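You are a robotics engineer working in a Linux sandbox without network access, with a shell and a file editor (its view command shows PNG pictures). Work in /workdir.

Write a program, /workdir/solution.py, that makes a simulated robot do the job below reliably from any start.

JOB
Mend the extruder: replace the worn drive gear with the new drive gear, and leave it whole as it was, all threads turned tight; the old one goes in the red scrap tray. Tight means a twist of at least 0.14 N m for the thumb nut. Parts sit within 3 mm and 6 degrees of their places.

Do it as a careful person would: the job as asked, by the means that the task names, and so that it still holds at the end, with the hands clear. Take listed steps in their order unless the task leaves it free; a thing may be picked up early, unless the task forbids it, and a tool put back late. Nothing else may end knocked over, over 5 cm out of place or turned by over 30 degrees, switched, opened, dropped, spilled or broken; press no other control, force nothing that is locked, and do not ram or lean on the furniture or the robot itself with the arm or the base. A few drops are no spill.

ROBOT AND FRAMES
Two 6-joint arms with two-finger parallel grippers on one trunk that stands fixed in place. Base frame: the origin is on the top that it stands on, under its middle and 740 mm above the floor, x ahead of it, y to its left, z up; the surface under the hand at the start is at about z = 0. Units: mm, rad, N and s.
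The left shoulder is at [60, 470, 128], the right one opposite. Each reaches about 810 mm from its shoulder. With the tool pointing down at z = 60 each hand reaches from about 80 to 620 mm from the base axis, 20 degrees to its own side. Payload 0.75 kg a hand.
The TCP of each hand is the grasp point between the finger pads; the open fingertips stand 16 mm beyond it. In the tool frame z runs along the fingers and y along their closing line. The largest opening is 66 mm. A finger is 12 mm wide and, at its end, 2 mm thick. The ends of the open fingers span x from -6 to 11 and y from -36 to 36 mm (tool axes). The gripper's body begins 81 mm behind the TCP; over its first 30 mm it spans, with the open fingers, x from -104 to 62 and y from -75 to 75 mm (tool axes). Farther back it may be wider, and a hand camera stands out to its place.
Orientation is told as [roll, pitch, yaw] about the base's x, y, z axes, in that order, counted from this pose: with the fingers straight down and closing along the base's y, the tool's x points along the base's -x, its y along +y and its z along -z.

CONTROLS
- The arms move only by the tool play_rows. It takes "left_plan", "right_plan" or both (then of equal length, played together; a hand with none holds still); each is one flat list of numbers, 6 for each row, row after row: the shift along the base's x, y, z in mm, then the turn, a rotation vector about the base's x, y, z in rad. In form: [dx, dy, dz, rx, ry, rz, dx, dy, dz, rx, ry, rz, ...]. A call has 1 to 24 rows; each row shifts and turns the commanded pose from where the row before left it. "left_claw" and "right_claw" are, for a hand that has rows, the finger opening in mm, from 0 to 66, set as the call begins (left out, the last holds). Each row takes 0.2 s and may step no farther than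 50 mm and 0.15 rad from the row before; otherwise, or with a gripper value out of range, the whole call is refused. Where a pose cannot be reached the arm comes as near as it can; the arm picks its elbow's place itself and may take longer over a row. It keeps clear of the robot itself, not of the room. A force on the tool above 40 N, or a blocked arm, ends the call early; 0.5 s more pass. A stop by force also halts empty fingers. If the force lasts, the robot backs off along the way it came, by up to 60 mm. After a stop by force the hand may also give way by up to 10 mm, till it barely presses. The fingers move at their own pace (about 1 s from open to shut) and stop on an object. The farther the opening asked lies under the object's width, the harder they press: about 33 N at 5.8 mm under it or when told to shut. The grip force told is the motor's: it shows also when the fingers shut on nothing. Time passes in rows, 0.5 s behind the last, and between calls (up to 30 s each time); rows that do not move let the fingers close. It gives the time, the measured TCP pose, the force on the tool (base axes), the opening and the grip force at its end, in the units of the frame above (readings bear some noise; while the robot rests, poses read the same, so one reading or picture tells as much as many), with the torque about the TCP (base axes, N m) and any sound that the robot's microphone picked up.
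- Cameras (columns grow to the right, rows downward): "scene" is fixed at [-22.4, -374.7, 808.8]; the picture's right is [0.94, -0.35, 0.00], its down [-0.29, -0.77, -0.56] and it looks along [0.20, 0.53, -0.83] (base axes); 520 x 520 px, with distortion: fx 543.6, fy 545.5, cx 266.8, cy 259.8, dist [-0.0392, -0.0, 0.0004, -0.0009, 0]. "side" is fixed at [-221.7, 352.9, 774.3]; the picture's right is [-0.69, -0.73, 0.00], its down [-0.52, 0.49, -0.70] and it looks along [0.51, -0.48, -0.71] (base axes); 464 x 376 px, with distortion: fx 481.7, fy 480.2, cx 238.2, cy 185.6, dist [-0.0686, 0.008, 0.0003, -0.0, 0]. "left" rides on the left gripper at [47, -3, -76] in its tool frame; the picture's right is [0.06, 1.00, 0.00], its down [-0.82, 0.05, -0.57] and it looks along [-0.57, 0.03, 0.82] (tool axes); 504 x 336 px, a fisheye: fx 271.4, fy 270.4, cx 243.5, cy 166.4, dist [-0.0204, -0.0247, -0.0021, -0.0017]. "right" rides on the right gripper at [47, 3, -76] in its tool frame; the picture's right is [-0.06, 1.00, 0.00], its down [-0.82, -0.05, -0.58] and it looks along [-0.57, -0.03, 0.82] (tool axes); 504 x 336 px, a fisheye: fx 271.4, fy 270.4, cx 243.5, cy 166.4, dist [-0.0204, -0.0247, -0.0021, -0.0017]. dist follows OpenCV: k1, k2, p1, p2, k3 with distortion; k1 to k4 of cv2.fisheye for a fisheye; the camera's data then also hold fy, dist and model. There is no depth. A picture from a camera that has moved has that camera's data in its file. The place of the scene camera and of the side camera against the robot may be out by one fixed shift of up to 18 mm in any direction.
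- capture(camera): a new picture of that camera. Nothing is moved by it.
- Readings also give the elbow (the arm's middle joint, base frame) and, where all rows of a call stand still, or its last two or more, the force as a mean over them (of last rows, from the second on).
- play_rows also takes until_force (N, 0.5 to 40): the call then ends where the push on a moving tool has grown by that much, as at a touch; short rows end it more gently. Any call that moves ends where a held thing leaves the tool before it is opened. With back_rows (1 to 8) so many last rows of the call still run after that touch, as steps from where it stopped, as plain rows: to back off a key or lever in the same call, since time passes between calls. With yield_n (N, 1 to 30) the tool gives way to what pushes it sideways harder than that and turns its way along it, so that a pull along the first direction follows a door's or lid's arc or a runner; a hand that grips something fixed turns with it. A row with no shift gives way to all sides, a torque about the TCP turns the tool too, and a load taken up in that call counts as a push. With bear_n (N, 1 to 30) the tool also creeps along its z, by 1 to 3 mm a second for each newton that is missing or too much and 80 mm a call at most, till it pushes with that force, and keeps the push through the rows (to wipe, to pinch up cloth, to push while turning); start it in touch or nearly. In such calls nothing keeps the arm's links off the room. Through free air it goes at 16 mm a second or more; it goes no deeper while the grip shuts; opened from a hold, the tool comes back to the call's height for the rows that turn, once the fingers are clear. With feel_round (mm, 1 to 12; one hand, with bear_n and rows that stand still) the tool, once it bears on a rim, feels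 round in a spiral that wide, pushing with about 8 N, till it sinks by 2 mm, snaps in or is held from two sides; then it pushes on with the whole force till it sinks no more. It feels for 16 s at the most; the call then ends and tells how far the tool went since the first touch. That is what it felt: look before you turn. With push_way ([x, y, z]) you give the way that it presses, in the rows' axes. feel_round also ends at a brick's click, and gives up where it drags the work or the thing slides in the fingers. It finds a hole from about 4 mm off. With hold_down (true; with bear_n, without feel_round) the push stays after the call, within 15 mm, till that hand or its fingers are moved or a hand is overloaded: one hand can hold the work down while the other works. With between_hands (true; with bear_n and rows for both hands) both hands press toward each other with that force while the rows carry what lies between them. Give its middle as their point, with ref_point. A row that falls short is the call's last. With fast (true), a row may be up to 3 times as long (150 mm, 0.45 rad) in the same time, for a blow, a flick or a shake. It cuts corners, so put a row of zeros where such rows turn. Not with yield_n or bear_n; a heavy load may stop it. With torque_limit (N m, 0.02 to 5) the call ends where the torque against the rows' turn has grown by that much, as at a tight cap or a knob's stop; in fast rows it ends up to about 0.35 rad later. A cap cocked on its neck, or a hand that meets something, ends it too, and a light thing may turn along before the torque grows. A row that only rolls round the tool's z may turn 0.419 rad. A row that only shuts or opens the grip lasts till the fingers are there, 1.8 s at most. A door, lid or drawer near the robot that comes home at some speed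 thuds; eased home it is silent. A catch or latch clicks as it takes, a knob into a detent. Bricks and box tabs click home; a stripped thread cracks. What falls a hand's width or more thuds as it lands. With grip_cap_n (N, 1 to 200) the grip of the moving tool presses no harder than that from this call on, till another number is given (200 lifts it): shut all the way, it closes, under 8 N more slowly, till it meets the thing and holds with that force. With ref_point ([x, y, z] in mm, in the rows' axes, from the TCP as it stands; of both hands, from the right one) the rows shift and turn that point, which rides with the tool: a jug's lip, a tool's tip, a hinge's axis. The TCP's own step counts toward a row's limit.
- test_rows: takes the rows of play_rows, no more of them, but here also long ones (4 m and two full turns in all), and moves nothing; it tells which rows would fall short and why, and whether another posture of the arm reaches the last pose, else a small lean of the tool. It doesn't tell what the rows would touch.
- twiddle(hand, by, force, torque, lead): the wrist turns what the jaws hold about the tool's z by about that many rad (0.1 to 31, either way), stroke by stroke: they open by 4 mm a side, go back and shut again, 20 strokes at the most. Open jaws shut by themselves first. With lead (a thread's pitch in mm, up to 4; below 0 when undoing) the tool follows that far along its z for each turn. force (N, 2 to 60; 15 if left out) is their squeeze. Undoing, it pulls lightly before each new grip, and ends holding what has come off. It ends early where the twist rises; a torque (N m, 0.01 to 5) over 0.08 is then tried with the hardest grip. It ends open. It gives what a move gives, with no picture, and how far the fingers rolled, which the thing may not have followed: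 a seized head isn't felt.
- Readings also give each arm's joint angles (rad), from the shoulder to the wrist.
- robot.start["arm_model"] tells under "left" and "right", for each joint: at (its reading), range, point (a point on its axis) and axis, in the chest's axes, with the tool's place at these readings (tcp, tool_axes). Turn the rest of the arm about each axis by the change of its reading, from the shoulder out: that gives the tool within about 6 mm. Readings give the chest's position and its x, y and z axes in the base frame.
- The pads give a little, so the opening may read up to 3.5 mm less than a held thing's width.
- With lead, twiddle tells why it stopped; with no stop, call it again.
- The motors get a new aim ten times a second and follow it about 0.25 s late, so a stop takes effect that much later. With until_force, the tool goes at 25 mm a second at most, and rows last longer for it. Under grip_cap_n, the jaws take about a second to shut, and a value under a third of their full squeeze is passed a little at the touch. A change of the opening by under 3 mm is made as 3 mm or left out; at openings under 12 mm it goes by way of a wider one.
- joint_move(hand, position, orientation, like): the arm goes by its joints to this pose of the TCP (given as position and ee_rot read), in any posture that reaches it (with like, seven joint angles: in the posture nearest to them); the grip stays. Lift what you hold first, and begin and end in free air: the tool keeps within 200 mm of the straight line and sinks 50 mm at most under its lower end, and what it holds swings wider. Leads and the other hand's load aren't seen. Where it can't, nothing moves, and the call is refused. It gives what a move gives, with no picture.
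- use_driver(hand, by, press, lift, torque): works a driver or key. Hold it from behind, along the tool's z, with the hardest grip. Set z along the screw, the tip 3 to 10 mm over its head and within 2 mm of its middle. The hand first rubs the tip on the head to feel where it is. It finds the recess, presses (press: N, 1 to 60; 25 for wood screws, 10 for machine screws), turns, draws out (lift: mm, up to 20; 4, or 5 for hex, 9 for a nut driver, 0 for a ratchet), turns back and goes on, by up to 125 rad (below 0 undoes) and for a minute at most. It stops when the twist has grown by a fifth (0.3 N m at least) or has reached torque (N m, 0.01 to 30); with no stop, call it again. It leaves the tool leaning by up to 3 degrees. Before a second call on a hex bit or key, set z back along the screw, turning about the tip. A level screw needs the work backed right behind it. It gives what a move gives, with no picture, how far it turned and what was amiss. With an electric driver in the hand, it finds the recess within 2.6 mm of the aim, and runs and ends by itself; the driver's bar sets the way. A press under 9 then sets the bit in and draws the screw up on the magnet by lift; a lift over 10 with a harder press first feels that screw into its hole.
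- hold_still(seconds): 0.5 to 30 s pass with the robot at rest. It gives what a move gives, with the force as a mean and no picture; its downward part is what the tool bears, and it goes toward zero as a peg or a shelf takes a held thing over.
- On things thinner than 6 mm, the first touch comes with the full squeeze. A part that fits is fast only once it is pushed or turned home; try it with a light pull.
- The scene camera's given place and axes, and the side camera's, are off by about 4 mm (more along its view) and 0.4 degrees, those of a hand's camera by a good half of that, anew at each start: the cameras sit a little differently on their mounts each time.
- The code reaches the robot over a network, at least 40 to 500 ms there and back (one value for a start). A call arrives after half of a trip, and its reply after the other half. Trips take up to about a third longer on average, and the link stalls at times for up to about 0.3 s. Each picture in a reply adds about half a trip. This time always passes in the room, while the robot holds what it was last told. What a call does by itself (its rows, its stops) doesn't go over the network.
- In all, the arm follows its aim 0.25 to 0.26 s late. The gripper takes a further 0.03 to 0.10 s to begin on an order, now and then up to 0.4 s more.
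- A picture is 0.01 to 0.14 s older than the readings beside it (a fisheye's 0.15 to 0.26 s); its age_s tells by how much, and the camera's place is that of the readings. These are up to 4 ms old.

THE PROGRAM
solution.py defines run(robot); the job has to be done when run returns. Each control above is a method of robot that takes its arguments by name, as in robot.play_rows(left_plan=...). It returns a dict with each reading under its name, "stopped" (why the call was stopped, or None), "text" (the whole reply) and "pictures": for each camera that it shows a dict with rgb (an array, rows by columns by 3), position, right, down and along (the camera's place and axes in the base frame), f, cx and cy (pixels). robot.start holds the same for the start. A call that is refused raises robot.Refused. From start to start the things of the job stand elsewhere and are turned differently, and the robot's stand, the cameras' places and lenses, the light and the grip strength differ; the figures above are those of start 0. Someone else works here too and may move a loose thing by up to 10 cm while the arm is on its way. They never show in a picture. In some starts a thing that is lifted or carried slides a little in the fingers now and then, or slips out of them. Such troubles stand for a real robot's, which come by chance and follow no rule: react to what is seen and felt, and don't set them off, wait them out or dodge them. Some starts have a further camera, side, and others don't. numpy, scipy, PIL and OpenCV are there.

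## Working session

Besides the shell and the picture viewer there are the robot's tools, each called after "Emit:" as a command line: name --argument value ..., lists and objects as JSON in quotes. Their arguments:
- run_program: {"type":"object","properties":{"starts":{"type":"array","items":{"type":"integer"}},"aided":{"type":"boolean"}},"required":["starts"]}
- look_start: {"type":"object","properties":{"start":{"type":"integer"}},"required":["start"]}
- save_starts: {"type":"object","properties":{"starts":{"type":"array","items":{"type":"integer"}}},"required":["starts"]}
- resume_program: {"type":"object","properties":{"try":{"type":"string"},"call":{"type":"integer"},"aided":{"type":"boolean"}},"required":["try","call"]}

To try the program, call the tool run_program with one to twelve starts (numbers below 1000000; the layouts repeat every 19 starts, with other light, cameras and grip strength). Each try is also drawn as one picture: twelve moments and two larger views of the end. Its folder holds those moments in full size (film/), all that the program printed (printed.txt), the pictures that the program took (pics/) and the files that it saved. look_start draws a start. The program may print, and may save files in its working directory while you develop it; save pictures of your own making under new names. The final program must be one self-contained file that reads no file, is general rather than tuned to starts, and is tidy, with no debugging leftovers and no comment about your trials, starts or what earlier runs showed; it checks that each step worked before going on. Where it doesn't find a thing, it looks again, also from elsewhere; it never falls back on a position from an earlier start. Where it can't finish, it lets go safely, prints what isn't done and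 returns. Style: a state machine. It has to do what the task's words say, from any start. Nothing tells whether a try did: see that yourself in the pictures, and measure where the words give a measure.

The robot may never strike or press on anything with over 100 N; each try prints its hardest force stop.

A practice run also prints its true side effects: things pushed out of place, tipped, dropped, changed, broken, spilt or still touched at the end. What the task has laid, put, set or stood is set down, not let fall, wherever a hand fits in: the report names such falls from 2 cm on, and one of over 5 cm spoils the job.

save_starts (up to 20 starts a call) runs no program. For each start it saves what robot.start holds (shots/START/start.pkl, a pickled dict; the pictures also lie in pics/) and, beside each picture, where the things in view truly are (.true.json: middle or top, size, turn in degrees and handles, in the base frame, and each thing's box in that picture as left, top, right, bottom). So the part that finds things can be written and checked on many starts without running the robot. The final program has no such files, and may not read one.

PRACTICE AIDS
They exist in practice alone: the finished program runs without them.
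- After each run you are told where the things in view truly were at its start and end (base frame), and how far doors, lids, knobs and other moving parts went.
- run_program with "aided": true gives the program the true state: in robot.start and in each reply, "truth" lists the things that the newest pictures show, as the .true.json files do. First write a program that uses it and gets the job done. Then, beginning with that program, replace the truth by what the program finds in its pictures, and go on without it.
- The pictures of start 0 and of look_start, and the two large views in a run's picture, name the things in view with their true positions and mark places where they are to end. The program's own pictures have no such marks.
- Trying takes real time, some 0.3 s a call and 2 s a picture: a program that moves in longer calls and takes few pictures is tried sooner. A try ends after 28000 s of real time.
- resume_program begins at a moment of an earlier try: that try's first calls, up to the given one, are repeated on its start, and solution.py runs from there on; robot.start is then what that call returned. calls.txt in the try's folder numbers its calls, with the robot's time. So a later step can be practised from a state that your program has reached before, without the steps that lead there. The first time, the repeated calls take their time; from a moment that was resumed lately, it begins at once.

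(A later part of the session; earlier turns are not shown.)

View /tmp/m0.png

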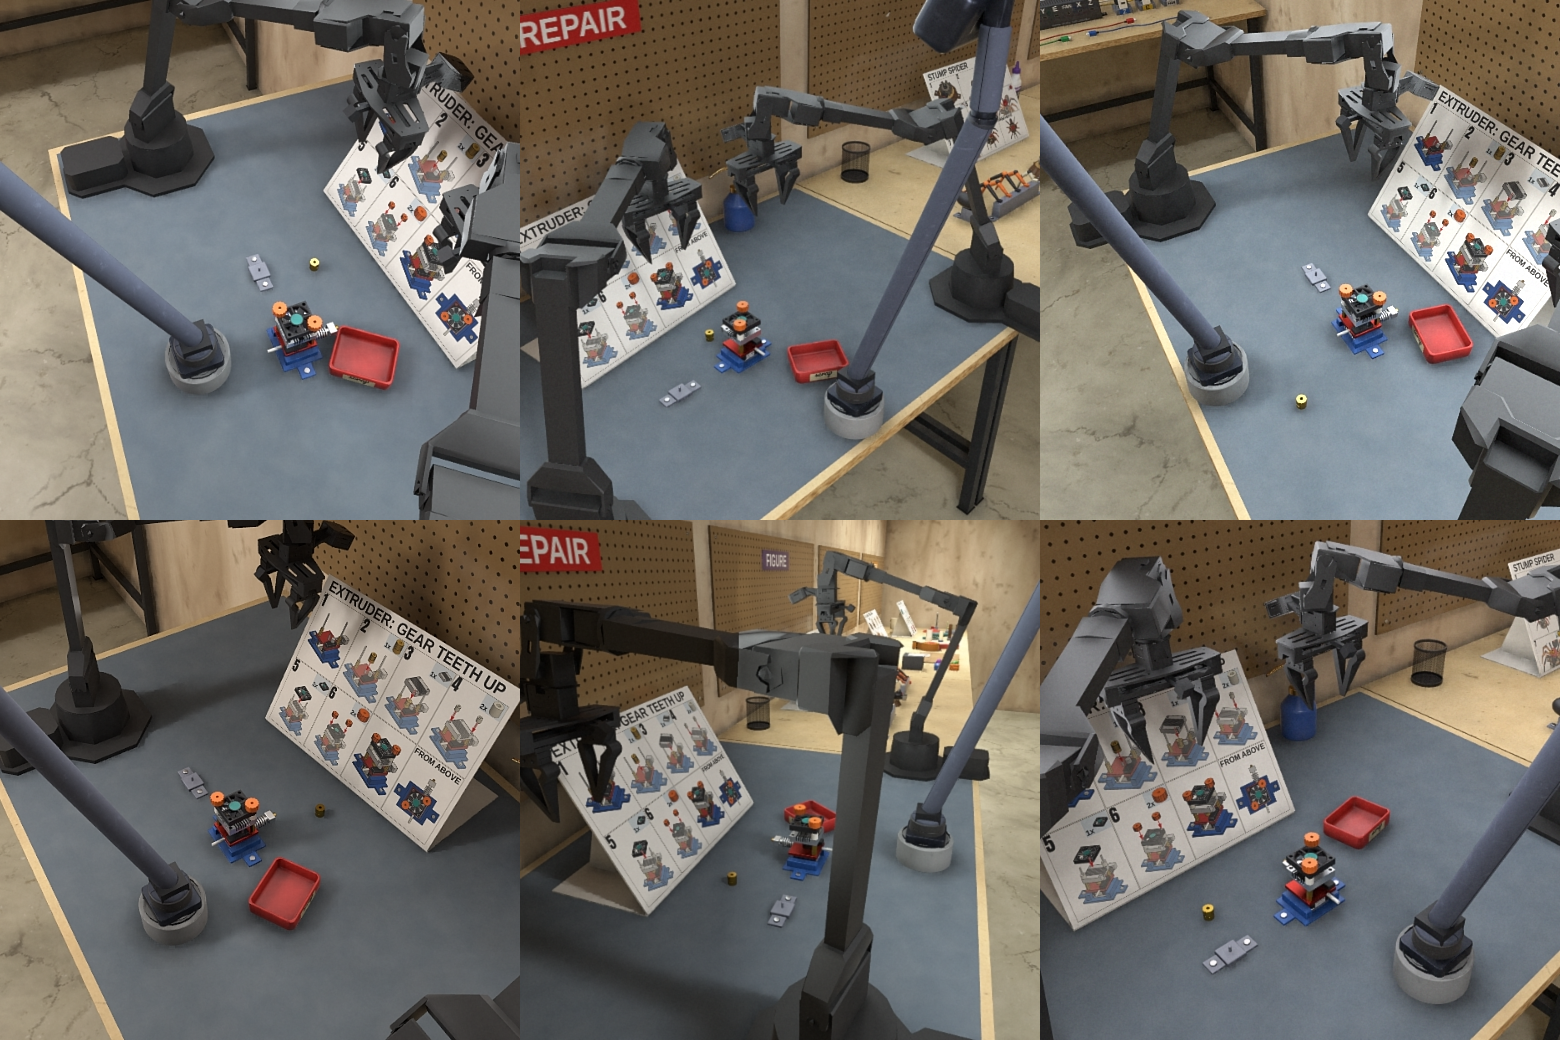

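View /tmp/m1.png

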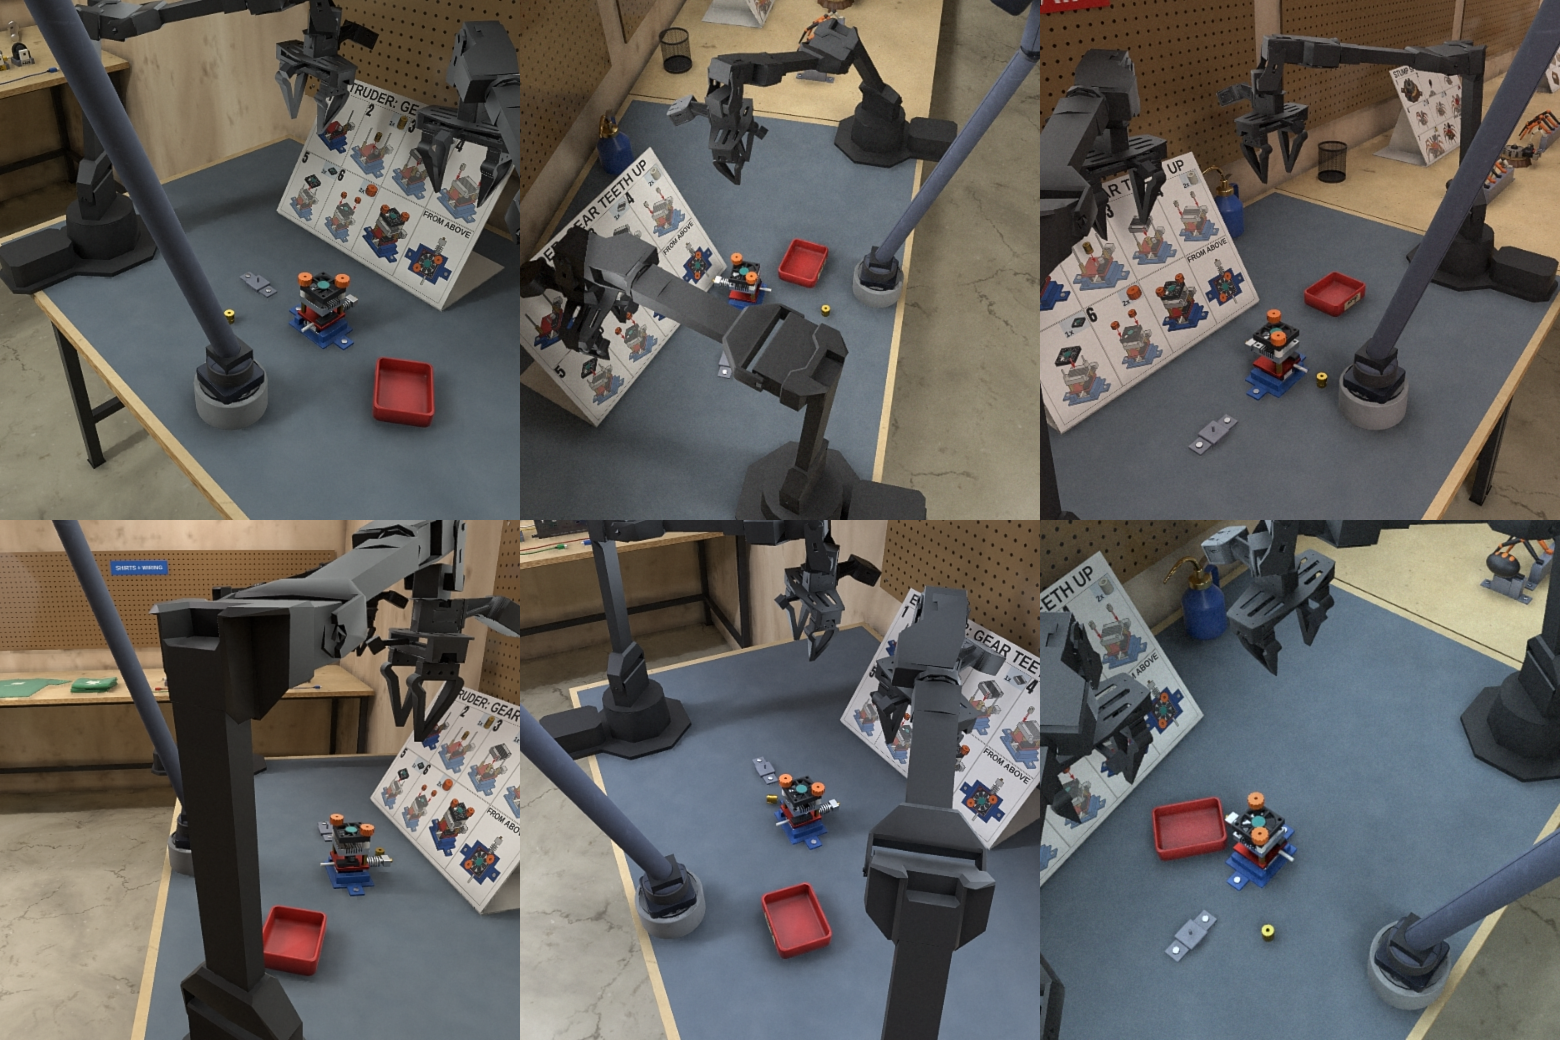

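View /tmp/m2.png

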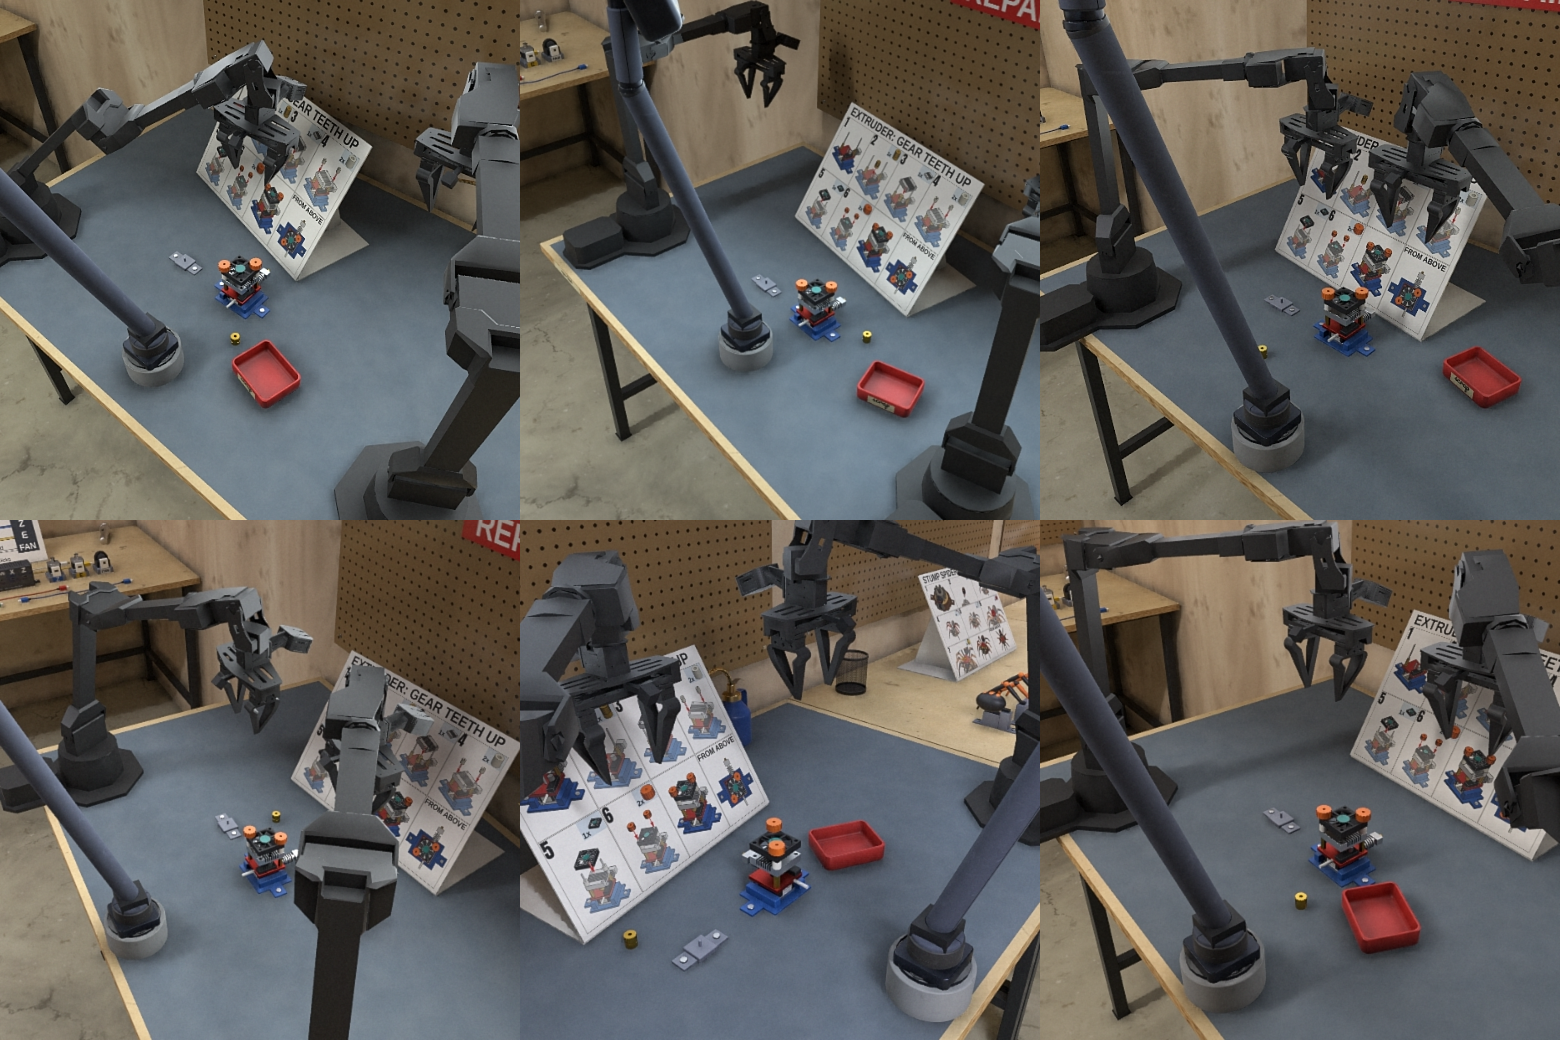

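```bash
cd /workdir; python3 -c "
from PIL import Image
import json
W=Image.new('RGB',(200*8,200*5))
k=0
for i in range(19):
  for c in ['scene','side']:
    im=Image.open(f'/workdir/shots/{i}/pics/000_{c}.png')
    d=json.load(open(f'shots/{i}/pics/000_{c}.true.json'))
    for t in d['things']:
        if t['name']=='new drive gear':
            if 'box' in t:
                b=t['box']; cx=(b[0]+b[2])//2; cy=(b[1]+b[3])//2
                W.paste(im.crop((cx-14,cy-14,cx+14,cy+14)).resize((200,200),Image.BICUBIC),(200*(k%8),200*(k//8)))
            if c=='scene':print(i,t)
    k+=1
W.save('/tmp/g.png')
im=Image.open('shots/3/pics/000_scene.png').crop((255,45,520,345)).resize((1060,1200),Image.LANCZOS); im.save('/tmp/l.png')
ims=[Image.open(f'/workdir/shots/{i}/pics/000_{c}.png').rotate(180) for i,c in [(0,'left'),(0,'right'),(1,'left'),(2,'left'),(10,'left'),(10,'right'),(11,'left'),(15,'left'),(17,'left')]]
W=Image.new('RGB',(504*3,336*3))
for j,im in enumerate(ims): W.paste(im,(504*(j%3),336*(j//3)))
W.save('/tmp/h.png')
"
```

```text
0 {'name': 'new drive gear', 'centre': [245.0, 106.0, 9.0], 'size': [16.0, 16.0, 18.0], 'yaw': -60.0, 'tilt': 0, 'foot_top_z': [0.0, 18.0], 'box': [309, 258, 319, 272]}
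1 {'name': 'new drive gear', 'centre': [339.0, 45.0, 9.0], 'size': [16.0, 16.0, 18.0], 'yaw': -137.0, 'tilt': 0, 'foot_top_z': [0.0, 18.0], 'box': [185, 329, 194, 342]}
2 {'name': 'new drive gear', 'centre': [98.0, -105.0, 9.0], 'size': [16.0, 16.0, 18.0], 'yaw': -117.0, 'tilt': 0, 'foot_top_z': [0.0, 18.0], 'box': [256, 395, 267, 410]}
3 {'name': 'new drive gear', 'centre': [304.0, 50.0, 9.0], 'size': [16.0, 16.0, 18.0], 'yaw': 67.0, 'tilt': 0, 'foot_top_z': [0.0, 18.0], 'box': [315, 284, 324, 298]}
4 {'name': 'new drive gear', 'centre': [307.0, 186.0, 9.0], 'size': [16.0, 16.0, 18.0], 'yaw': -137.0, 'tilt': 0, 'foot_top_z': [0.0, 18.0], 'box': [207, 352, 217, 366]}
5 {'name': 'new drive gear', 'centre': [279.0, 162.0, 9.0], 'size': [16.0, 16.0, 18.0], 'yaw': 2.0, 'tilt': 0, 'foot_top_z': [0.0, 18.0], 'box': [162, 385, 174, 401]}
6 {'name': 'new drive gear', 'centre': [103.0, 137.0, 9.0], 'size': [16.0, 16.0, 18.0], 'yaw': 8.0, 'tilt': 0, 'foot_top_z': [0.0, 18.0], 'box': [224, 309, 234, 324]}
7 {'name': 'new drive gear', 'centre': [92.0, 84.0, 9.0], 'size': [16.0, 16.0, 18.0], 'yaw': -18.0, 'tilt': 0, 'foot_top_z': [0.0, 18.0], 'box': [301, 305, 309, 317]}
8 {'name': 'new drive gear', 'centre': [86.0, 7.0, 9.0], 'size': [16.0, 16.0, 18.0], 'yaw': 165.0, 'tilt': 0, 'foot_top_z': [0.0, 18.0], 'box': [277, 373, 287, 388]}
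9 {'name': 'new drive gear', 'centre': [323.0, -27.0, 9.0], 'size': [16.0, 16.0, 18.0], 'yaw': -42.0, 'tilt': 0, 'foot_top_z': [0.0, 18.0], 'box': [375, 327, 385, 338]}
10 {'name': 'new drive gear', 'centre': [230.0, 148.0, 7.0], 'size': [16.0, 16.0, 18.0], 'yaw': -119.0, 'tilt': 90, 'foot_top_z': [-3.0, 18.0], 'box': [247, 274, 258, 284]}
11 {'name': 'new drive gear', 'centre': [170.0, 69.0, 9.0], 'size': [16.0, 16.0, 18.0], 'yaw': -173.0, 'tilt': 0, 'foot_top_z': [0.0, 18.0], 'box': [222, 405, 234, 421]}
12 {'name': 'new drive gear', 'centre': [122.0, -79.0, 9.0], 'size': [16.0, 16.0, 18.0], 'yaw': 0.0, 'tilt': 0, 'foot_top_z': [0.0, 18.0], 'box': [230, 333, 240, 345]}
13 {'name': 'new drive gear', 'centre': [199.0, -121.0, 9.0], 'size': [16.0, 16.0, 18.0], 'yaw': -27.0, 'tilt': 0, 'foot_top_z': [0.0, 18.0], 'box': [342, 331, 351, 344]}
14 {'name': 'new drive gear', 'centre': [124.0, 147.0, 9.0], 'size': [16.0, 16.0, 18.0], 'yaw': -146.0, 'tilt': 0, 'foot_top_z': [0.0, 18.0], 'box': [218, 345, 228, 359]}
15 {'name': 'new drive gear', 'centre': [344.0, 153.0, 9.0], 'size': [16.0, 16.0, 18.0], 'yaw': 80.0, 'tilt': 0, 'foot_top_z': [0.0, 18.0], 'box': [272, 291, 280, 303]}
16 {'name': 'new drive gear', 'centre': [325.0, 180.0, 9.0], 'size': [16.0, 16.0, 18.0], 'yaw': -139.0, 'tilt': 0, 'foot_top_z': [0.0, 18.0], 'box': [104, 410, 118, 429]}
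17 {'name': 'new drive gear', 'centre': [152.0, 47.0, 9.0], 'size': [16.0, 16.0, 18.0], 'yaw': 113.0, 'tilt': 0, 'foot_top_z': [0.0, 18.0], 'box': [255, 372, 267, 390]}
18 {'name': 'new drive gear', 'centre': [230.0, 28.0, 9.0], 'size': [16.0, 16.0, 18.0], 'yaw': -5.0, 'tilt': 0, 'foot_top_z': [0.0, 18.0], 'box': [352, 318, 364, 334]}
```

View /tmp/g.png

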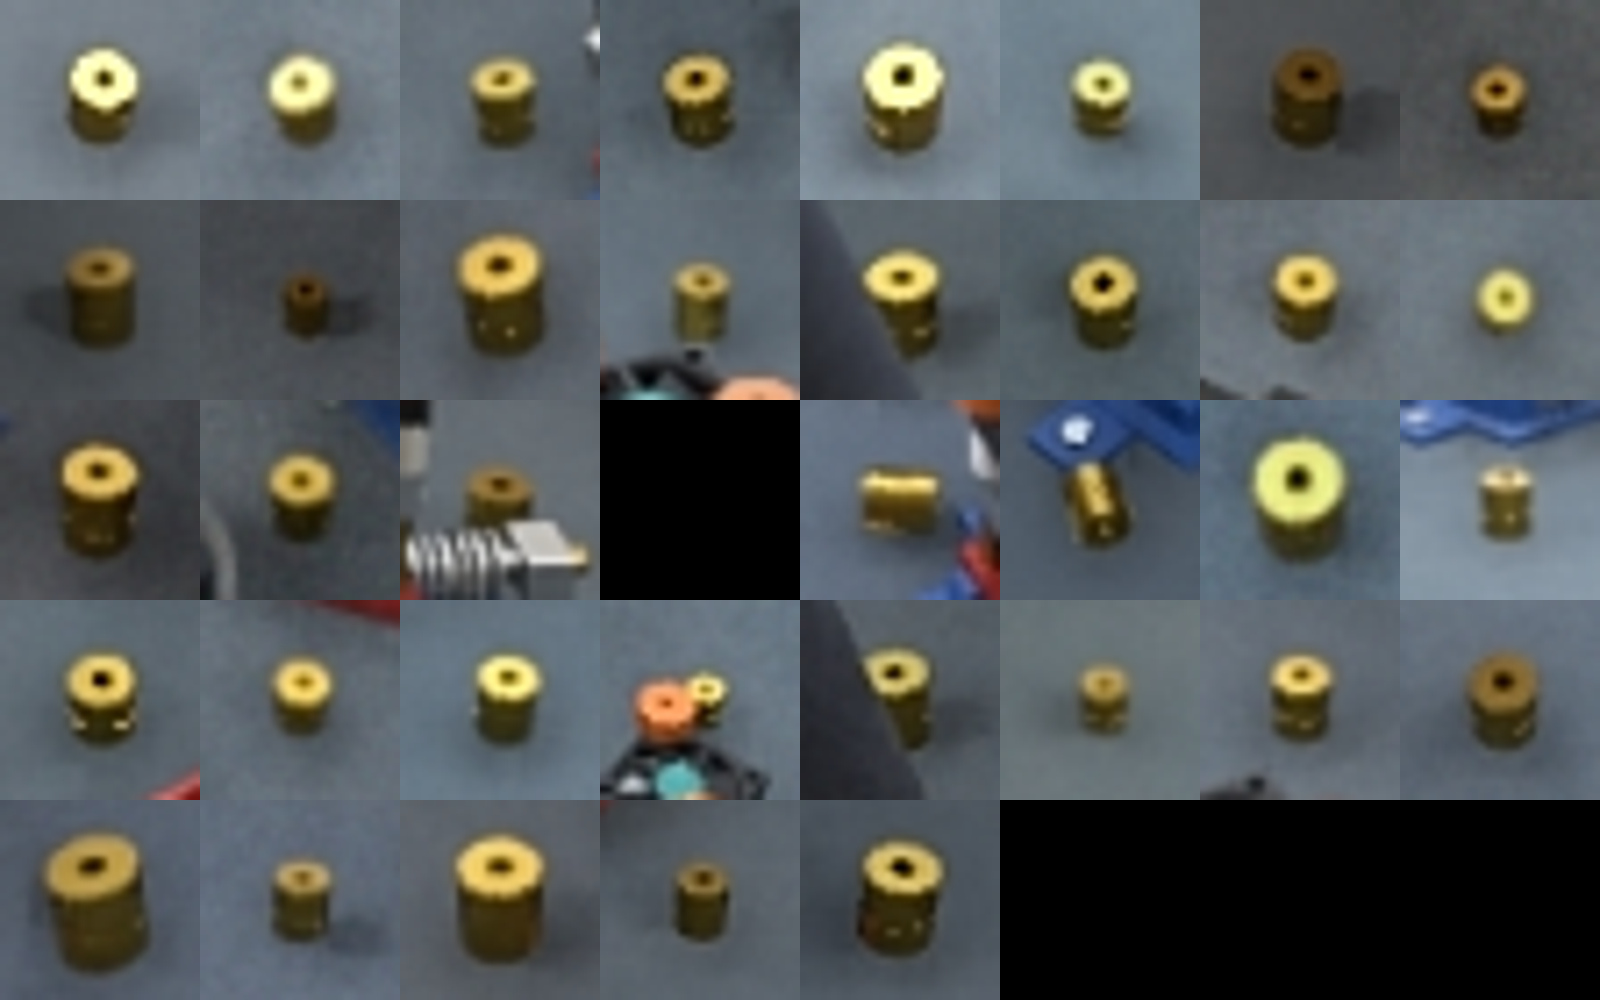

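View /tmp/h.png

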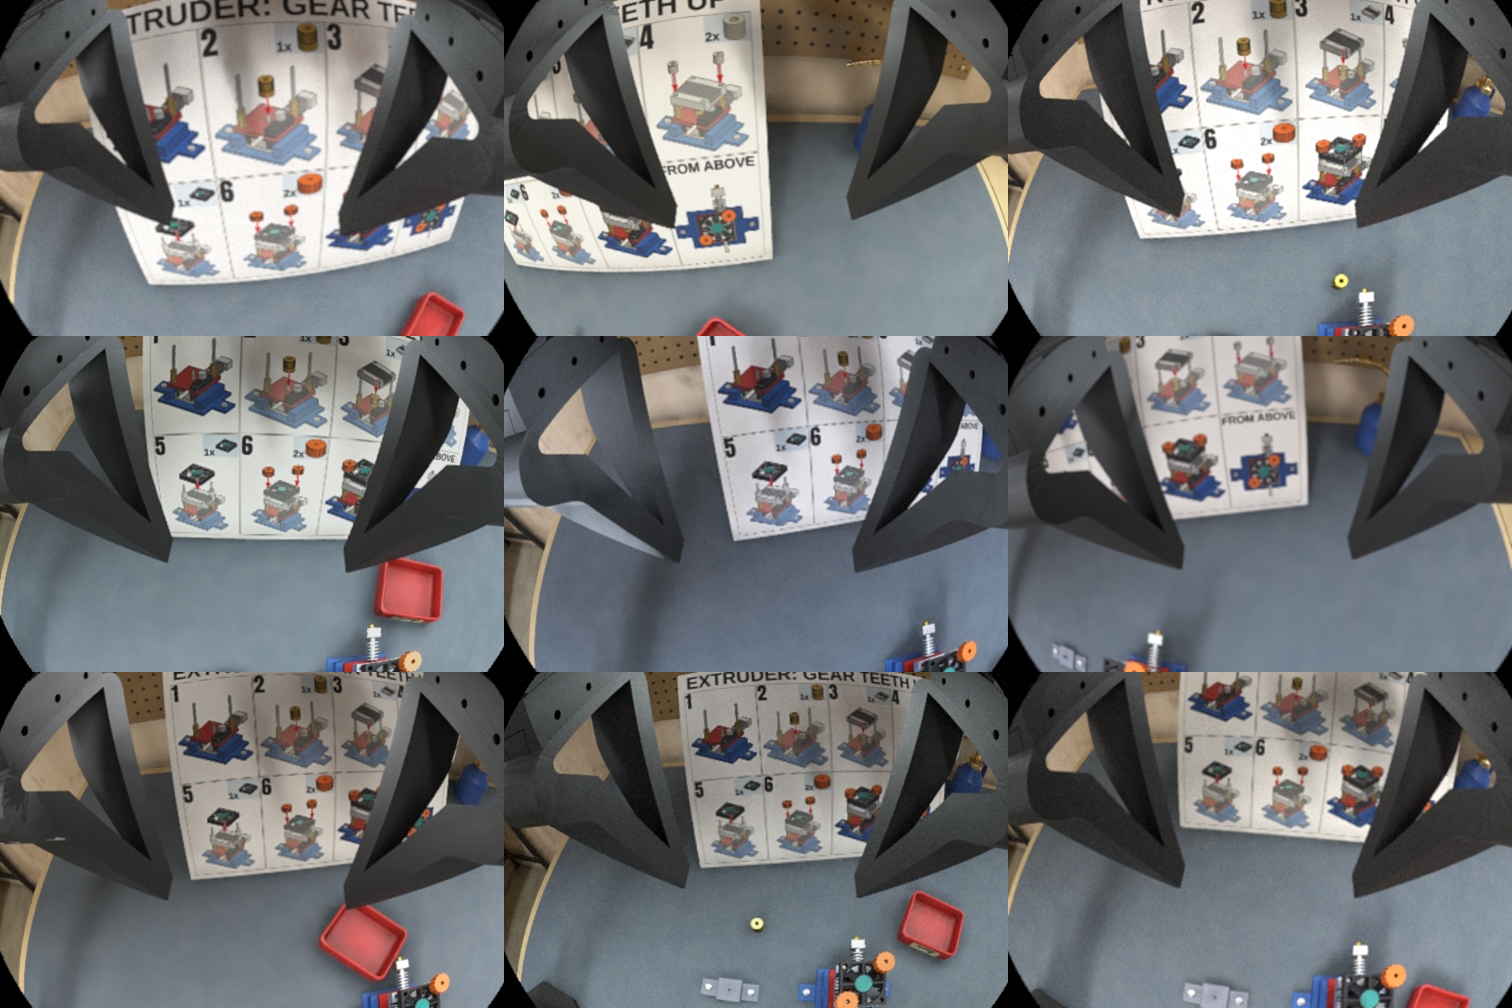

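```bash
cd /workdir; mkdir -p dev; cat > dev/exp_base.py <<'EOF'
import time, pickle, numpy as np, cv2
from scipy.spatial.transform import Rotation as Rot
R0=np.diag([-1.,1.,-1.])
def rot_of(e): return Rot.from_euler('xyz',e).as_matrix()@R0
class Ex:
    def __init__(s,robot):
        s.r=robot; s.last=robot.start; s.n=0; s.log=[]
        s.cmd={h:(np.array(s.last[h+'_position'],float),rot_of(s.last[h+'_ee_rot'])) for h in('left','right')}
    def note(s,rep,h,tag=''):
        s.last=rep
        print(tag,'t',rep['t'],'pos',rep[h+'_position'],'rot',rep[h+'_ee_rot'],'F',rep[h+'_contact_force'],'M',rep[h+'_moment'],'op',rep[h+'_opening'],rep[h+'_finger_force'],'stop',rep['stopped'],'pics',list(rep.get('pictures',{})))
    def go(s,h,p,e,claw=None,step=30,rest=0,**kw):
        p0,Ra=s.cmd[h]; p=np.array(p,float); Rb=rot_of(e) if np.ndim(e)==1 else e
        rv=Rot.from_matrix(Rb@Ra.T).as_rotvec(); d=p-p0
        n=int(max(1,np.ceil(np.linalg.norm(d)/step),np.ceil(np.linalg.norm(rv)/0.12)))
        rows=[list(d/n)+list(rv/n)]*n+[[0]*6]*rest
        for i in range(0,len(rows),24):
            a={h+'_plan':[float(x) for r in rows[i:i+24] for x in r]}
            if claw is not None: a[h+'_claw']=claw
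            t=time.time(); rep=s.r.play_rows(**a,**kw); 
        s.cmd[h]=(p,Rb)
        s.note(rep,h,'go %s %.1fs'%(np.round(p,1),time.time()-t))
        return rep
    def pic(s,cam,tag):
        t=time.time(); rep=s.r.capture(camera=cam)
        p=dict(rep['pictures'][cam]); p['rep']={k:v for k,v in rep.items() if k!='pictures'}
        pickle.dump(p,open('%s.pkl'%tag,'wb'))
        print('pic',tag,'%.1fs'%(time.time()-t),p['position'],p['along'])
        return rep
EOF
cat dev/exp_base.py > solution.py; cat >> solution.py <<'EOF'
def run(robot):
    x=Ex(robot)
    print(dir(robot))
    rep=x.go('left',[250,200,249],[0,0,0])
    print(rep['text']); print(rep.keys())
    rep=x.go('right',[170,-20,200],[0,0,0]); 
    rep=x.pic('right','a0'); print(rep['text']); print(rep.keys())
    x.go('right',[170,-20,200],[0,0,0]); 
    x.go('right',[155,-20,150],[0,0,0]); x.pic('right','a1')
    x.go('right',[155,-20,130],[0,0,0.785]); x.pic('right','a2')
    x.go('right',[155,-20,130],[0,0,1.57]); x.pic('right','a3')
    x.go('right',[155,-90,110],[0,-0.5,1.57]); x.pic('right','a4')
    x.go('right',[155,-100,70],[0,-0.9,1.57]); x.pic('right','a5')
    x.go('right',[155,-100,150],[0,0,1.57]); x.pic('right','a6')
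    x.go('right',[200,-250,200],[0,0,0.7])
    x.go('left',[245,106,60],[0,0,0]); x.pic('left','a7')
    x.go('left',[245,106,35],[0,0,0]); x.pic('left','a8')
    x.go('left',[245,106,35],[0,-0.5,0]); x.pic('left','a9')
    x.go('left',[160,130,60],[0,0,0]); x.pic('left','a10')
    x.go('left',[155,70,80],[0,-0.7,-1.57]); x.pic('left','a11')
    x.go('left',[250,150,200],[0,0,0])
    x.go('left',[360,150,200],[0,-0.4,0]); x.pic('left','a12')
    x.go('left',[360,230,200],[0,-0.4,0]); x.pic('left','a13')
    x.go('left',[360,50,200],[0,-0.4,0]); x.pic('left','a14')
EOF
```

```text
(no output)
```

Emit:
run_program --starts '[0]' --aided true

```text
start 0: the program ran to its end; ended at 48 s after 34 calls; force stops 0; side effects: none; picture: runs/002_start0/film.png
truly, at the start (base frame, mm): new drive gear middle [245.0, 106.0, 9.0], turned -60.0 degrees; heat sink middle [155.0, -20.0, 58.0], turned -90.0 degrees; spacer middle [175.0, -40.0, 69.0], turned -90.0 degrees; spacer middle [135.0, 0.0, 69.0], turned -90.0 degrees; cooling fan middle [155.0, -20.0, 80.0], turned -90.0 degrees; thumb nut middle [175.0, -40.0, 93.0], turned -90.0 degrees; thumb nut middle [135.0, 0.0, 93.0], turned -90.0 degrees; red scrap tray top [246.0, -87.0, 4.0], turned -38.0 degrees; extruder leaflet middle [452.0, 64.0, 133.0], turned -84.0 degrees; scrap tray middle [246.0, -87.0, 14.0], turned -38.0 degrees; oil can middle [550.0, -320.0, 93.0], turned -70.0 degrees
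truly, at the end (base frame, mm): new drive gear middle [245.0, 106.0, 9.0], turned -60.0 degrees; heat sink middle [155.0, -20.0, 58.0], turned -90.0 degrees; spacer middle [175.0, -40.0, 69.0], turned -90.0 degrees; spacer middle [135.0, 0.0, 69.0], turned -90.0 degrees; cooling fan middle [155.0, -20.0, 80.0], turned -90.0 degrees; thumb nut middle [175.0, -40.0, 93.0], turned -90.0 degrees; thumb nut middle [135.0, 0.0, 93.0], turned -90.0 degrees; red scrap tray top [246.0, -87.0, 4.0], turned -38.0 degrees; extruder leaflet middle [452.0, 64.0, 133.0], turned -84.0 degrees; scrap tray middle [246.0, -87.0, 14.0], turned -38.0 degrees; oil can middle [550.0, -320.0, 93.0], turned -70.0 degrees
 156.7] [ 0.0073  0.8922 -0.4517]
go [ 155. -100.   70.] 1.2s t 16.9 pos [152.8, -101.5, 77.3] rot [0.013, -0.903, 1.585] F [-0.4, 0.5, -0.1] M [-0.01, -0.03, 0.02] op 65.9 0.1 stop None pics []
pic a5 1.2s [ 151.6 -189.1   87.8] [ 0.0161  0.9985 -0.053 ]
go [ 155. -100.  150.] 1.6s t 20.0 pos [157.2, -103.9, 152.1] rot [0.024, 0.0, 1.567] F [-0.7, -2.1, -1.4] M [0.04, 0.02, 0.04] op 65.9 0.1 stop None pics []
pic a6 0.9s [ 155.9 -150.   229.4] [ 0.0173  0.5696 -0.8217]
go [ 200. -250.  200.] 1.3s t 22.9 pos [198.4, -248.9, 206.4] rot [0.012, -0.003, 0.71] F [1.1, 2.0, 0.6] M [0.05, 0.02, 0.03] op 65.9 0.0 stop None pics []
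go [245. 106.  60.] 1.6s t 25.4 pos [245.0, 108.1, 69.5] rot [-0.01, -0.009, -0.003] F [0.7, -0.1, 1.5] M [0.02, 0.04, -0.05] op 65.9 0.0 stop None pics []
pic a7 1.0s [197.3 106.4 144.6] [ 0.5817  0.0255 -0.813 ]
go [245. 106.  35.] 0.6s t 27.0 pos [244.5, 108.3, 44.9] rot [-0.01, -0.009, -0.003] F [0.5, -0.8, 0.7] M [0.02, 0.06, 0.0] op 65.9 0.0 stop None pics []
pic a8 1.1s [196.9 106.7 120.6] [ 0.5815  0.025  -0.8132]
go [245. 106.  35.] 0.9s t 29.3 pos [243.5, 108.6, 36.6] rot [0.004, -0.499, -0.009] F [0.4, -2.0, -0.6] M [-0.07, 0.05, -0.03] op 65.9 0.1 stop None pics []
pic a9 1.3s [166.3 106.7  81.4] [ 0.8972  0.0297 -0.4406]
go [160. 130.  60.] 1.0s t 31.9 pos [156.9, 132.0, 62.7] rot [0.0, -0.012, 0.003] F [1.0, -2.5, -0.4] M [-0.04, -0.06, 0.04] op 65.9 0.1 stop None pics []
pic a10 1.0s [108.7 130.2 138.9] [ 0.5791  0.041  -0.8142]
go [155.  70.  80.] 1.9s t 36.3 pos [153.3, 71.7, 86.1] rot [-0.021, -0.7, -1.569] F [0.4, 0.0, 1.3] M [-0.01, -0.03, 0.07] op 65.9 0.1 stop None pics []
pic a11 1.9s [151.7 156.8 114.4] [ 0.0206 -0.966  -0.2576]
go [250. 150. 200.] 2.2s t 40.8 pos [246.4, 152.7, 201.7] rot [0.0, -0.005, -0.016] F [-1.2, 2.4, -1.3] M [0.0, -0.02, -0.05] op 65.9 0.2 stop None pics []
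go [360. 150. 200.] 0.9s t 42.4 pos [355.9, 152.1, 199.5] rot [0.005, -0.391, -0.014] F [-1.6, 2.2, -0.6] M [0.02, 0.1, -0.02] op 65.9 0.0 stop None pics []
pic a12 1.3s [284.2 149.9 252.5] [ 0.8443  0.0288 -0.5351]
go [360. 230. 200.] 0.8s t 44.4 pos [360.3, 226.8, 199.5] rot [0.0, -0.396, -0.003] F [1.9, -2.7, 0.8] M [0.0, 0.0, 0.03] op 65.9 0.0 stop None pics []
pic a13 0.9s [287.1 225.  251. ] [ 0.845   0.0327 -0.5338]
go [360.  50. 200.] 1.2s t 47.0 pos [356.5, 52.1, 198.4] rot [0.007, -0.396, -0.015] F [-1.3, 3.8, -1.6] M [0.02, 0.04, -0.03] op 65.9 0.1 stop None pics []
pic a14 1.1s [284.3  49.5 251. ] [ 0.8457  0.0312 -0.5328]
```

```bash
cd /workdir; ls runs/002_start0 runs/002_start0/*/; head -c 6000 runs/002_start0/printed.txt; cat runs/002_start0/calls.txt | head -5
cat > dev/mont.py <<'EOF'
import sys,pickle,numpy as np
from PIL import Image,ImageDraw
def load(f):
    if f.endswith('.pkl'): return Image.fromarray(np.asarray(pickle.load(open(f,'rb'))['rgb']).astype('uint8'))
    return Image.open(f).convert('RGB')
def mont(files,out,cols=3,scale=1,crop=None,rot=True):
    ims=[]
    for f in files:
        im=load(f)
        if crop: im=im.crop(crop)
        if rot and load(f).size==(504,336): im=im.rotate(180)
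        im=im.resize((int(im.width*scale),int(im.height*scale)),Image.BICUBIC)
        ImageDraw.Draw(im).text((3,3),f.split('/')[-1],fill=(255,255,0))
        ims.append(im)
    w=max(i.width for i in ims);h=max(i.height for i in ims)
    W=Image.new('RGB',(w*min(cols,len(ims)),h*((len(ims)+cols-1)//cols)))
    for j,im in enumerate(ims): W.paste(im,(w*(j%cols),h*(j//cols)))
    W.save(out)
if __name__=='__main__':
    import argparse
    a=argparse.ArgumentParser(); a.add_argument('f',nargs='+'); a.add_argument('-c',type=int,default=3); a.add_argument('-s',type=float,default=1); a.add_argument('-k',default=None); a.add_argument('-o',default='/tmp/v.png')
    a=a.parse_args(); mont(a.f,a.o,a.c,a.s,tuple(map(int,a.k.split(','))) if a.k else None)
EOF
cd runs/002_start0; python3 ../../dev/mont.py a1.pkl a2.pkl a3.pkl a4.pkl a5.pkl a11.pkl -c 2 -s 1.6
```

```text
runs/002_start0:
a0.pkl
a1.pkl
a10.pkl
a11.pkl
a12.pkl
a13.pkl
a14.pkl
a2.pkl
a3.pkl
a4.pkl
a5.pkl
a6.pkl
a7.pkl
a8.pkl
a9.pkl
calls.txt
film
film.png
pics
printed.txt
solution.py

runs/002_start0/film/:
00_0s.png
01_5s.png
02_5s.png
03_12s.png
04_17s.png
05_23s.png
06_23s.png
07_29s.png
08_36s.png
09_42s.png
10_42s.png
11_48s.png

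runs/002_start0/pics/:
000_left.json
000_left.png
000_right.json
000_right.png
000_scene.json
000_scene.png
000_side.json
000_side.png
003_right.json
003_right.png
007_right.json
007_right.png
009_right.json
009_right.png
012_right.json
012_right.png
014_right.json
014_right.png
016_right.json
016_right.png
019_right.json
019_right.png
023_left.json
023_left.png
025_left.json
025_left.png
028_left.json
028_left.png
030_left.json
030_left.png
033_left.json
033_left.png
037_left.json
037_left.png
039_left.json
039_left.png
041_left.json
041_left.png
['Refused', '__class__', '__delattr__', '__dict__', '__dir__', '__doc__', '__eq__', '__firstlineno__', '__format__', '__ge__', '__getattr__', '__getattribute__', '__getstate__', '__gt__', '__hash__', '__init__', '__init_subclass__', '__le__', '__lt__', '__module__', '__ne__', '__new__', '__reduce__', '__reduce_ex__', '__repr__', '__setattr__', '__sizeof__', '__static_attributes__', '__str__', '__subclasshook__', '__weakref__', '_answer', '_n', 'start']
go [250. 200. 249.] 0.8s t 1.5 pos [251.5, 198.0, 250.2] rot [0.002, -0.001, 0.002] F [1.1, -2.6, 1.4] M [0.03, -0.01, -0.02] op 65.9 0.1 stop None pics []
t: 1.5
left_position: [251.5, 198.0, 250.2]
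left_ee_rot: [0.002, -0.001, 0.002]
left_contact_force: [1.1, -2.6, 1.4]
left_moment: [0.03, -0.01, -0.02]
left_opening: 65.9
left_finger_force: 0.1
left_joint angles: [0.958, -0.087, 0.0, 1.597, -0.002, 1.632, 0.96]
left_elbow: [79.0, 443.0, 431.9]
right_position: [327.2, -131.4, 249.9]
right_ee_rot: [-0.012, 0.009, 0.005]
right_contact_force: [0.6, 0.4, 1.1]
right_moment: [-0.03, 0.04, -0.01]
right_opening: 65.9
right_finger_force: 0.1
right_joint angles: [0.902, 0.272, 0.0, 1.134, 0.0, 1.749, 0.897]
right_elbow: [145.9, -361.1, 401.3]
left joints allow a turn about the tool's z of: [4.014, -2.094]
chest position: [0.1, -0.1, 128.2]
chest axes: [[1.0, 0.0, 0.0], [0.0, 1.0, 0.0], [0.0, 0.0, 1.0]]
dict_keys(['stopped', 'text', 't', 'left_position', 'left_ee_rot', 'left_contact_force', 'left_moment', 'left_opening', 'left_finger_force', 'left_joint angles', 'left_elbow', 'right_position', 'right_ee_rot', 'right_contact_force', 'right_moment', 'right_opening', 'right_finger_force', 'right_joint angles', 'right_elbow', "left joints allow a turn about the tool's z of", 'chest position', 'chest axes', 'truth', 'pictures'])
go [170. -20. 200.] 1.4s t 3.8 pos [167.9, -23.0, 203.2] rot [-0.01, -0.006, 0.002] F [-1.4, -4.4, -1.6] M [-0.01, -0.02, 0.05] op 65.9 0.2 stop None pics []
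pic a0 1.0s [120.4 -18.5 279.2] [ 0.5784 -0.0409 -0.8148]
taken
dict_keys(['stopped', 'text', 'taken', 'truth', 'pictures'])
go [170. -20. 200.] 0.7s t 5.3 pos [168.2, -22.7, 203.6] rot [-0.01, -0.006, 0.0] F [-2.0, -3.3, -1.9] M [0.0, 0.03, 0.04] op 65.9 0.2 stop None pics []
go [155. -20. 150.] 0.9s t 6.5 pos [156.4, -21.8, 150.5] rot [-0.013, -0.007, 0.0] F [1.1, 2.9, 0.6] M [0.03, 0.04, 0.01] op 65.9 0.1 stop None pics []
pic a1 0.9s [108.4 -17.6 225.4] [ 0.5791 -0.0426 -0.8142]
go [155. -20. 130.] 1.1s t 9.4 pos [153.6, -20.8, 131.9] rot [0.007, -0.004, 0.787] F [0.6, 1.8, 1.3] M [-0.01, -0.05, -0.06] op 65.9 0.0 stop None pics []
pic a2 1.1s [118.5 -52.3 207.5] [ 0.423   0.3922 -0.8169]
go [155. -20. 130.] 1.0s t 12.1 pos [152.6, -22.7, 131.0] rot [0.019, 0.0, 1.569] F [0.0, -3.4, 0.1] M [0.02, 0.02, 0.0] op 65.9 0.0 stop None pics []
pic a3 1.4s [150.9 -69.2 207.1] [ 0.0186  0.5753 -0.8177]
go [155. -90. 110.] 1.1s t 14.6 pos [152.2, -92.4, 111.2] rot [0.026, -0.488, 1.576] F [2.0, 2.7, 0.4] M [-0.03, -0.02, 0.04] op 65.9 0.0 stop None pics []
pic a4 1.1s [ 151.4 -168.9  156.7] [ 0.0073  0.8922 -0.4517]
go [ 155. -100.   70.] 1.2s t 16.9 pos [152.8, -101.5, 77.3] rot [0.013, -0.903, 1.585] F [-0.4, 0.5, -0.1] M [-0.01, -0.03, 0.02] op 65.9 0.1 stop None pics []
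pic a5 1.2s [ 151.6 -189.1   87.8] [ 0.0161  0.9985 -0.053 ]
go [ 155. -100.  150.] 1.6s t 20.0 pos [157.2, -103.9, 152.1] rot [0.024, 0.0, 1.567] F [-0.7, -2.1, -1.4] M [0.04, 0.02, 0.04] op 65.9 0.1 stop None pics []
pic a6 0.9s [ 155.9 -150.   229.4] [ 0.0173  0.5696 -0.8217]
go [ 200. -250.  200.] 1.3s t 22.9 pos [198.4, -248.9, 206.4] rot [0.012, -0.003, 0.71] F [1.1, 2.0, 0.6] M [0.05, 0.02, 0.03] op 65.9 0.0 stop None pics []
go [245. 106.  60.] 1.6s t 25.4 pos [245.0, 108.1, 69.5] rot [-0.01, -0.009, -0.003] F [0.7, -0.1, 1.5] M [0.02, 0.04, -0.05] op 65.9 0.0 stop None pics []
pic a7 1.0s [197.3 106.4 144.6] [ 0.5817  0.0255 -0.813 ]
go [245. 106.  35.] 0.6s t 27.0 pos [244.5, 108.3, 44.9] rot [-0.01, -0.009, -0.003] F [0.5, -0.8, 0.7] M [0.02, 0.06, 0.0] op 65.9 0.0 stop None pics []
pic a8 1.1s [196.9 106.7 120.6] [ 0.5815  0.025  -0.8132]
go [245. 106.  35.] 0.9s t 29.3 pos [243.5, 108.6, 36.6] rot [0.004, -0.499, -0.009] F [0.4, -2.0, -0.6] M [-0.07, 0.05, -0.03] op 65.9 0.1 stop None pics []
pic a9 1.3s [166.3 106.7  81.4] [ 0.8972  0.0297 -0.4406]
go [160. 130.  60.] 1.0s t 31.9 pos [156.9, 132.0, 62.7] rot [0.0, -0.012, 0.003] F [1.0, -2.5, -0.4] M [-0.04, -0.06, 0.04] op 65.9 0.1 stop None pics []
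pic a10 1.0s [108.7 130.2 138.9] [ 0.5791  0.041  -0.8142]
go [155.  70.  80.] 1.9s t 36.3 pos [153.3, 71.7, 86.1] rot [-0.021, -0.7, -1.569] F [0.4, 0.0, 1.3] M [-0.01, -0.03, 0.07] op 65.9 0.1 stop None pics []
pic a11 1.9s [151.7 156.8 114.4] [ 0.0206 -0.966  -0.2576]
go [250. 150. 200.] 2.2s t 40.8 pos [246.4, 152.7, 201.7] rot [0.0, -0.005, -0.016] F [-1.2, 2.4, -1.3] M [0.0, -0.02, -0.05] op 65.9 0.2 stop None pics []
go [360. 150. 200.] 0.9s t 42.4 pos [355.9, 152.1, 199.5] rot [0.005, -0.391, -0.014] F [-1.6, 2.2, -0.6] M [0.02, 0.1, -0.02] op 65.9 0.0 stop None pics []
pic a12 1.3s [284.2 149.9 252.5] [ 0.8443  0.0288 -0.5351]
go [360. 230. 200.] 0.8s t 44.4 pos [360.3, 226.8, 199.5] rot [0.0, -0.396, -0.003] F [1.9, -2.7, 0.8] M [0.0, 0.0, 0.03] op 65.9 0.0 stop None pics []
pic a13 0.9s [287.1 225.  251. ] [ 0.845   0.0327 -0.5338]
go [360.  50. 200.] 1.2s t 47.0 pos [356.5, 52.1, 198.4] rot [0.007, -0.396, -0.015] F [-1.3, 3.8, -1.6] M [0.02, 0.04, -0.03] op 65.9 0.1 stop None pics []
pic a14 1.1s [284.3  49.5 251. ] [ 0.8457  0.0312 -0.5328]
1 1.5 s play_rows
2 3.8 s play_rows
3 4.1 s capture
4 5.3 s play_rows
5 6.5 s play_rows
```

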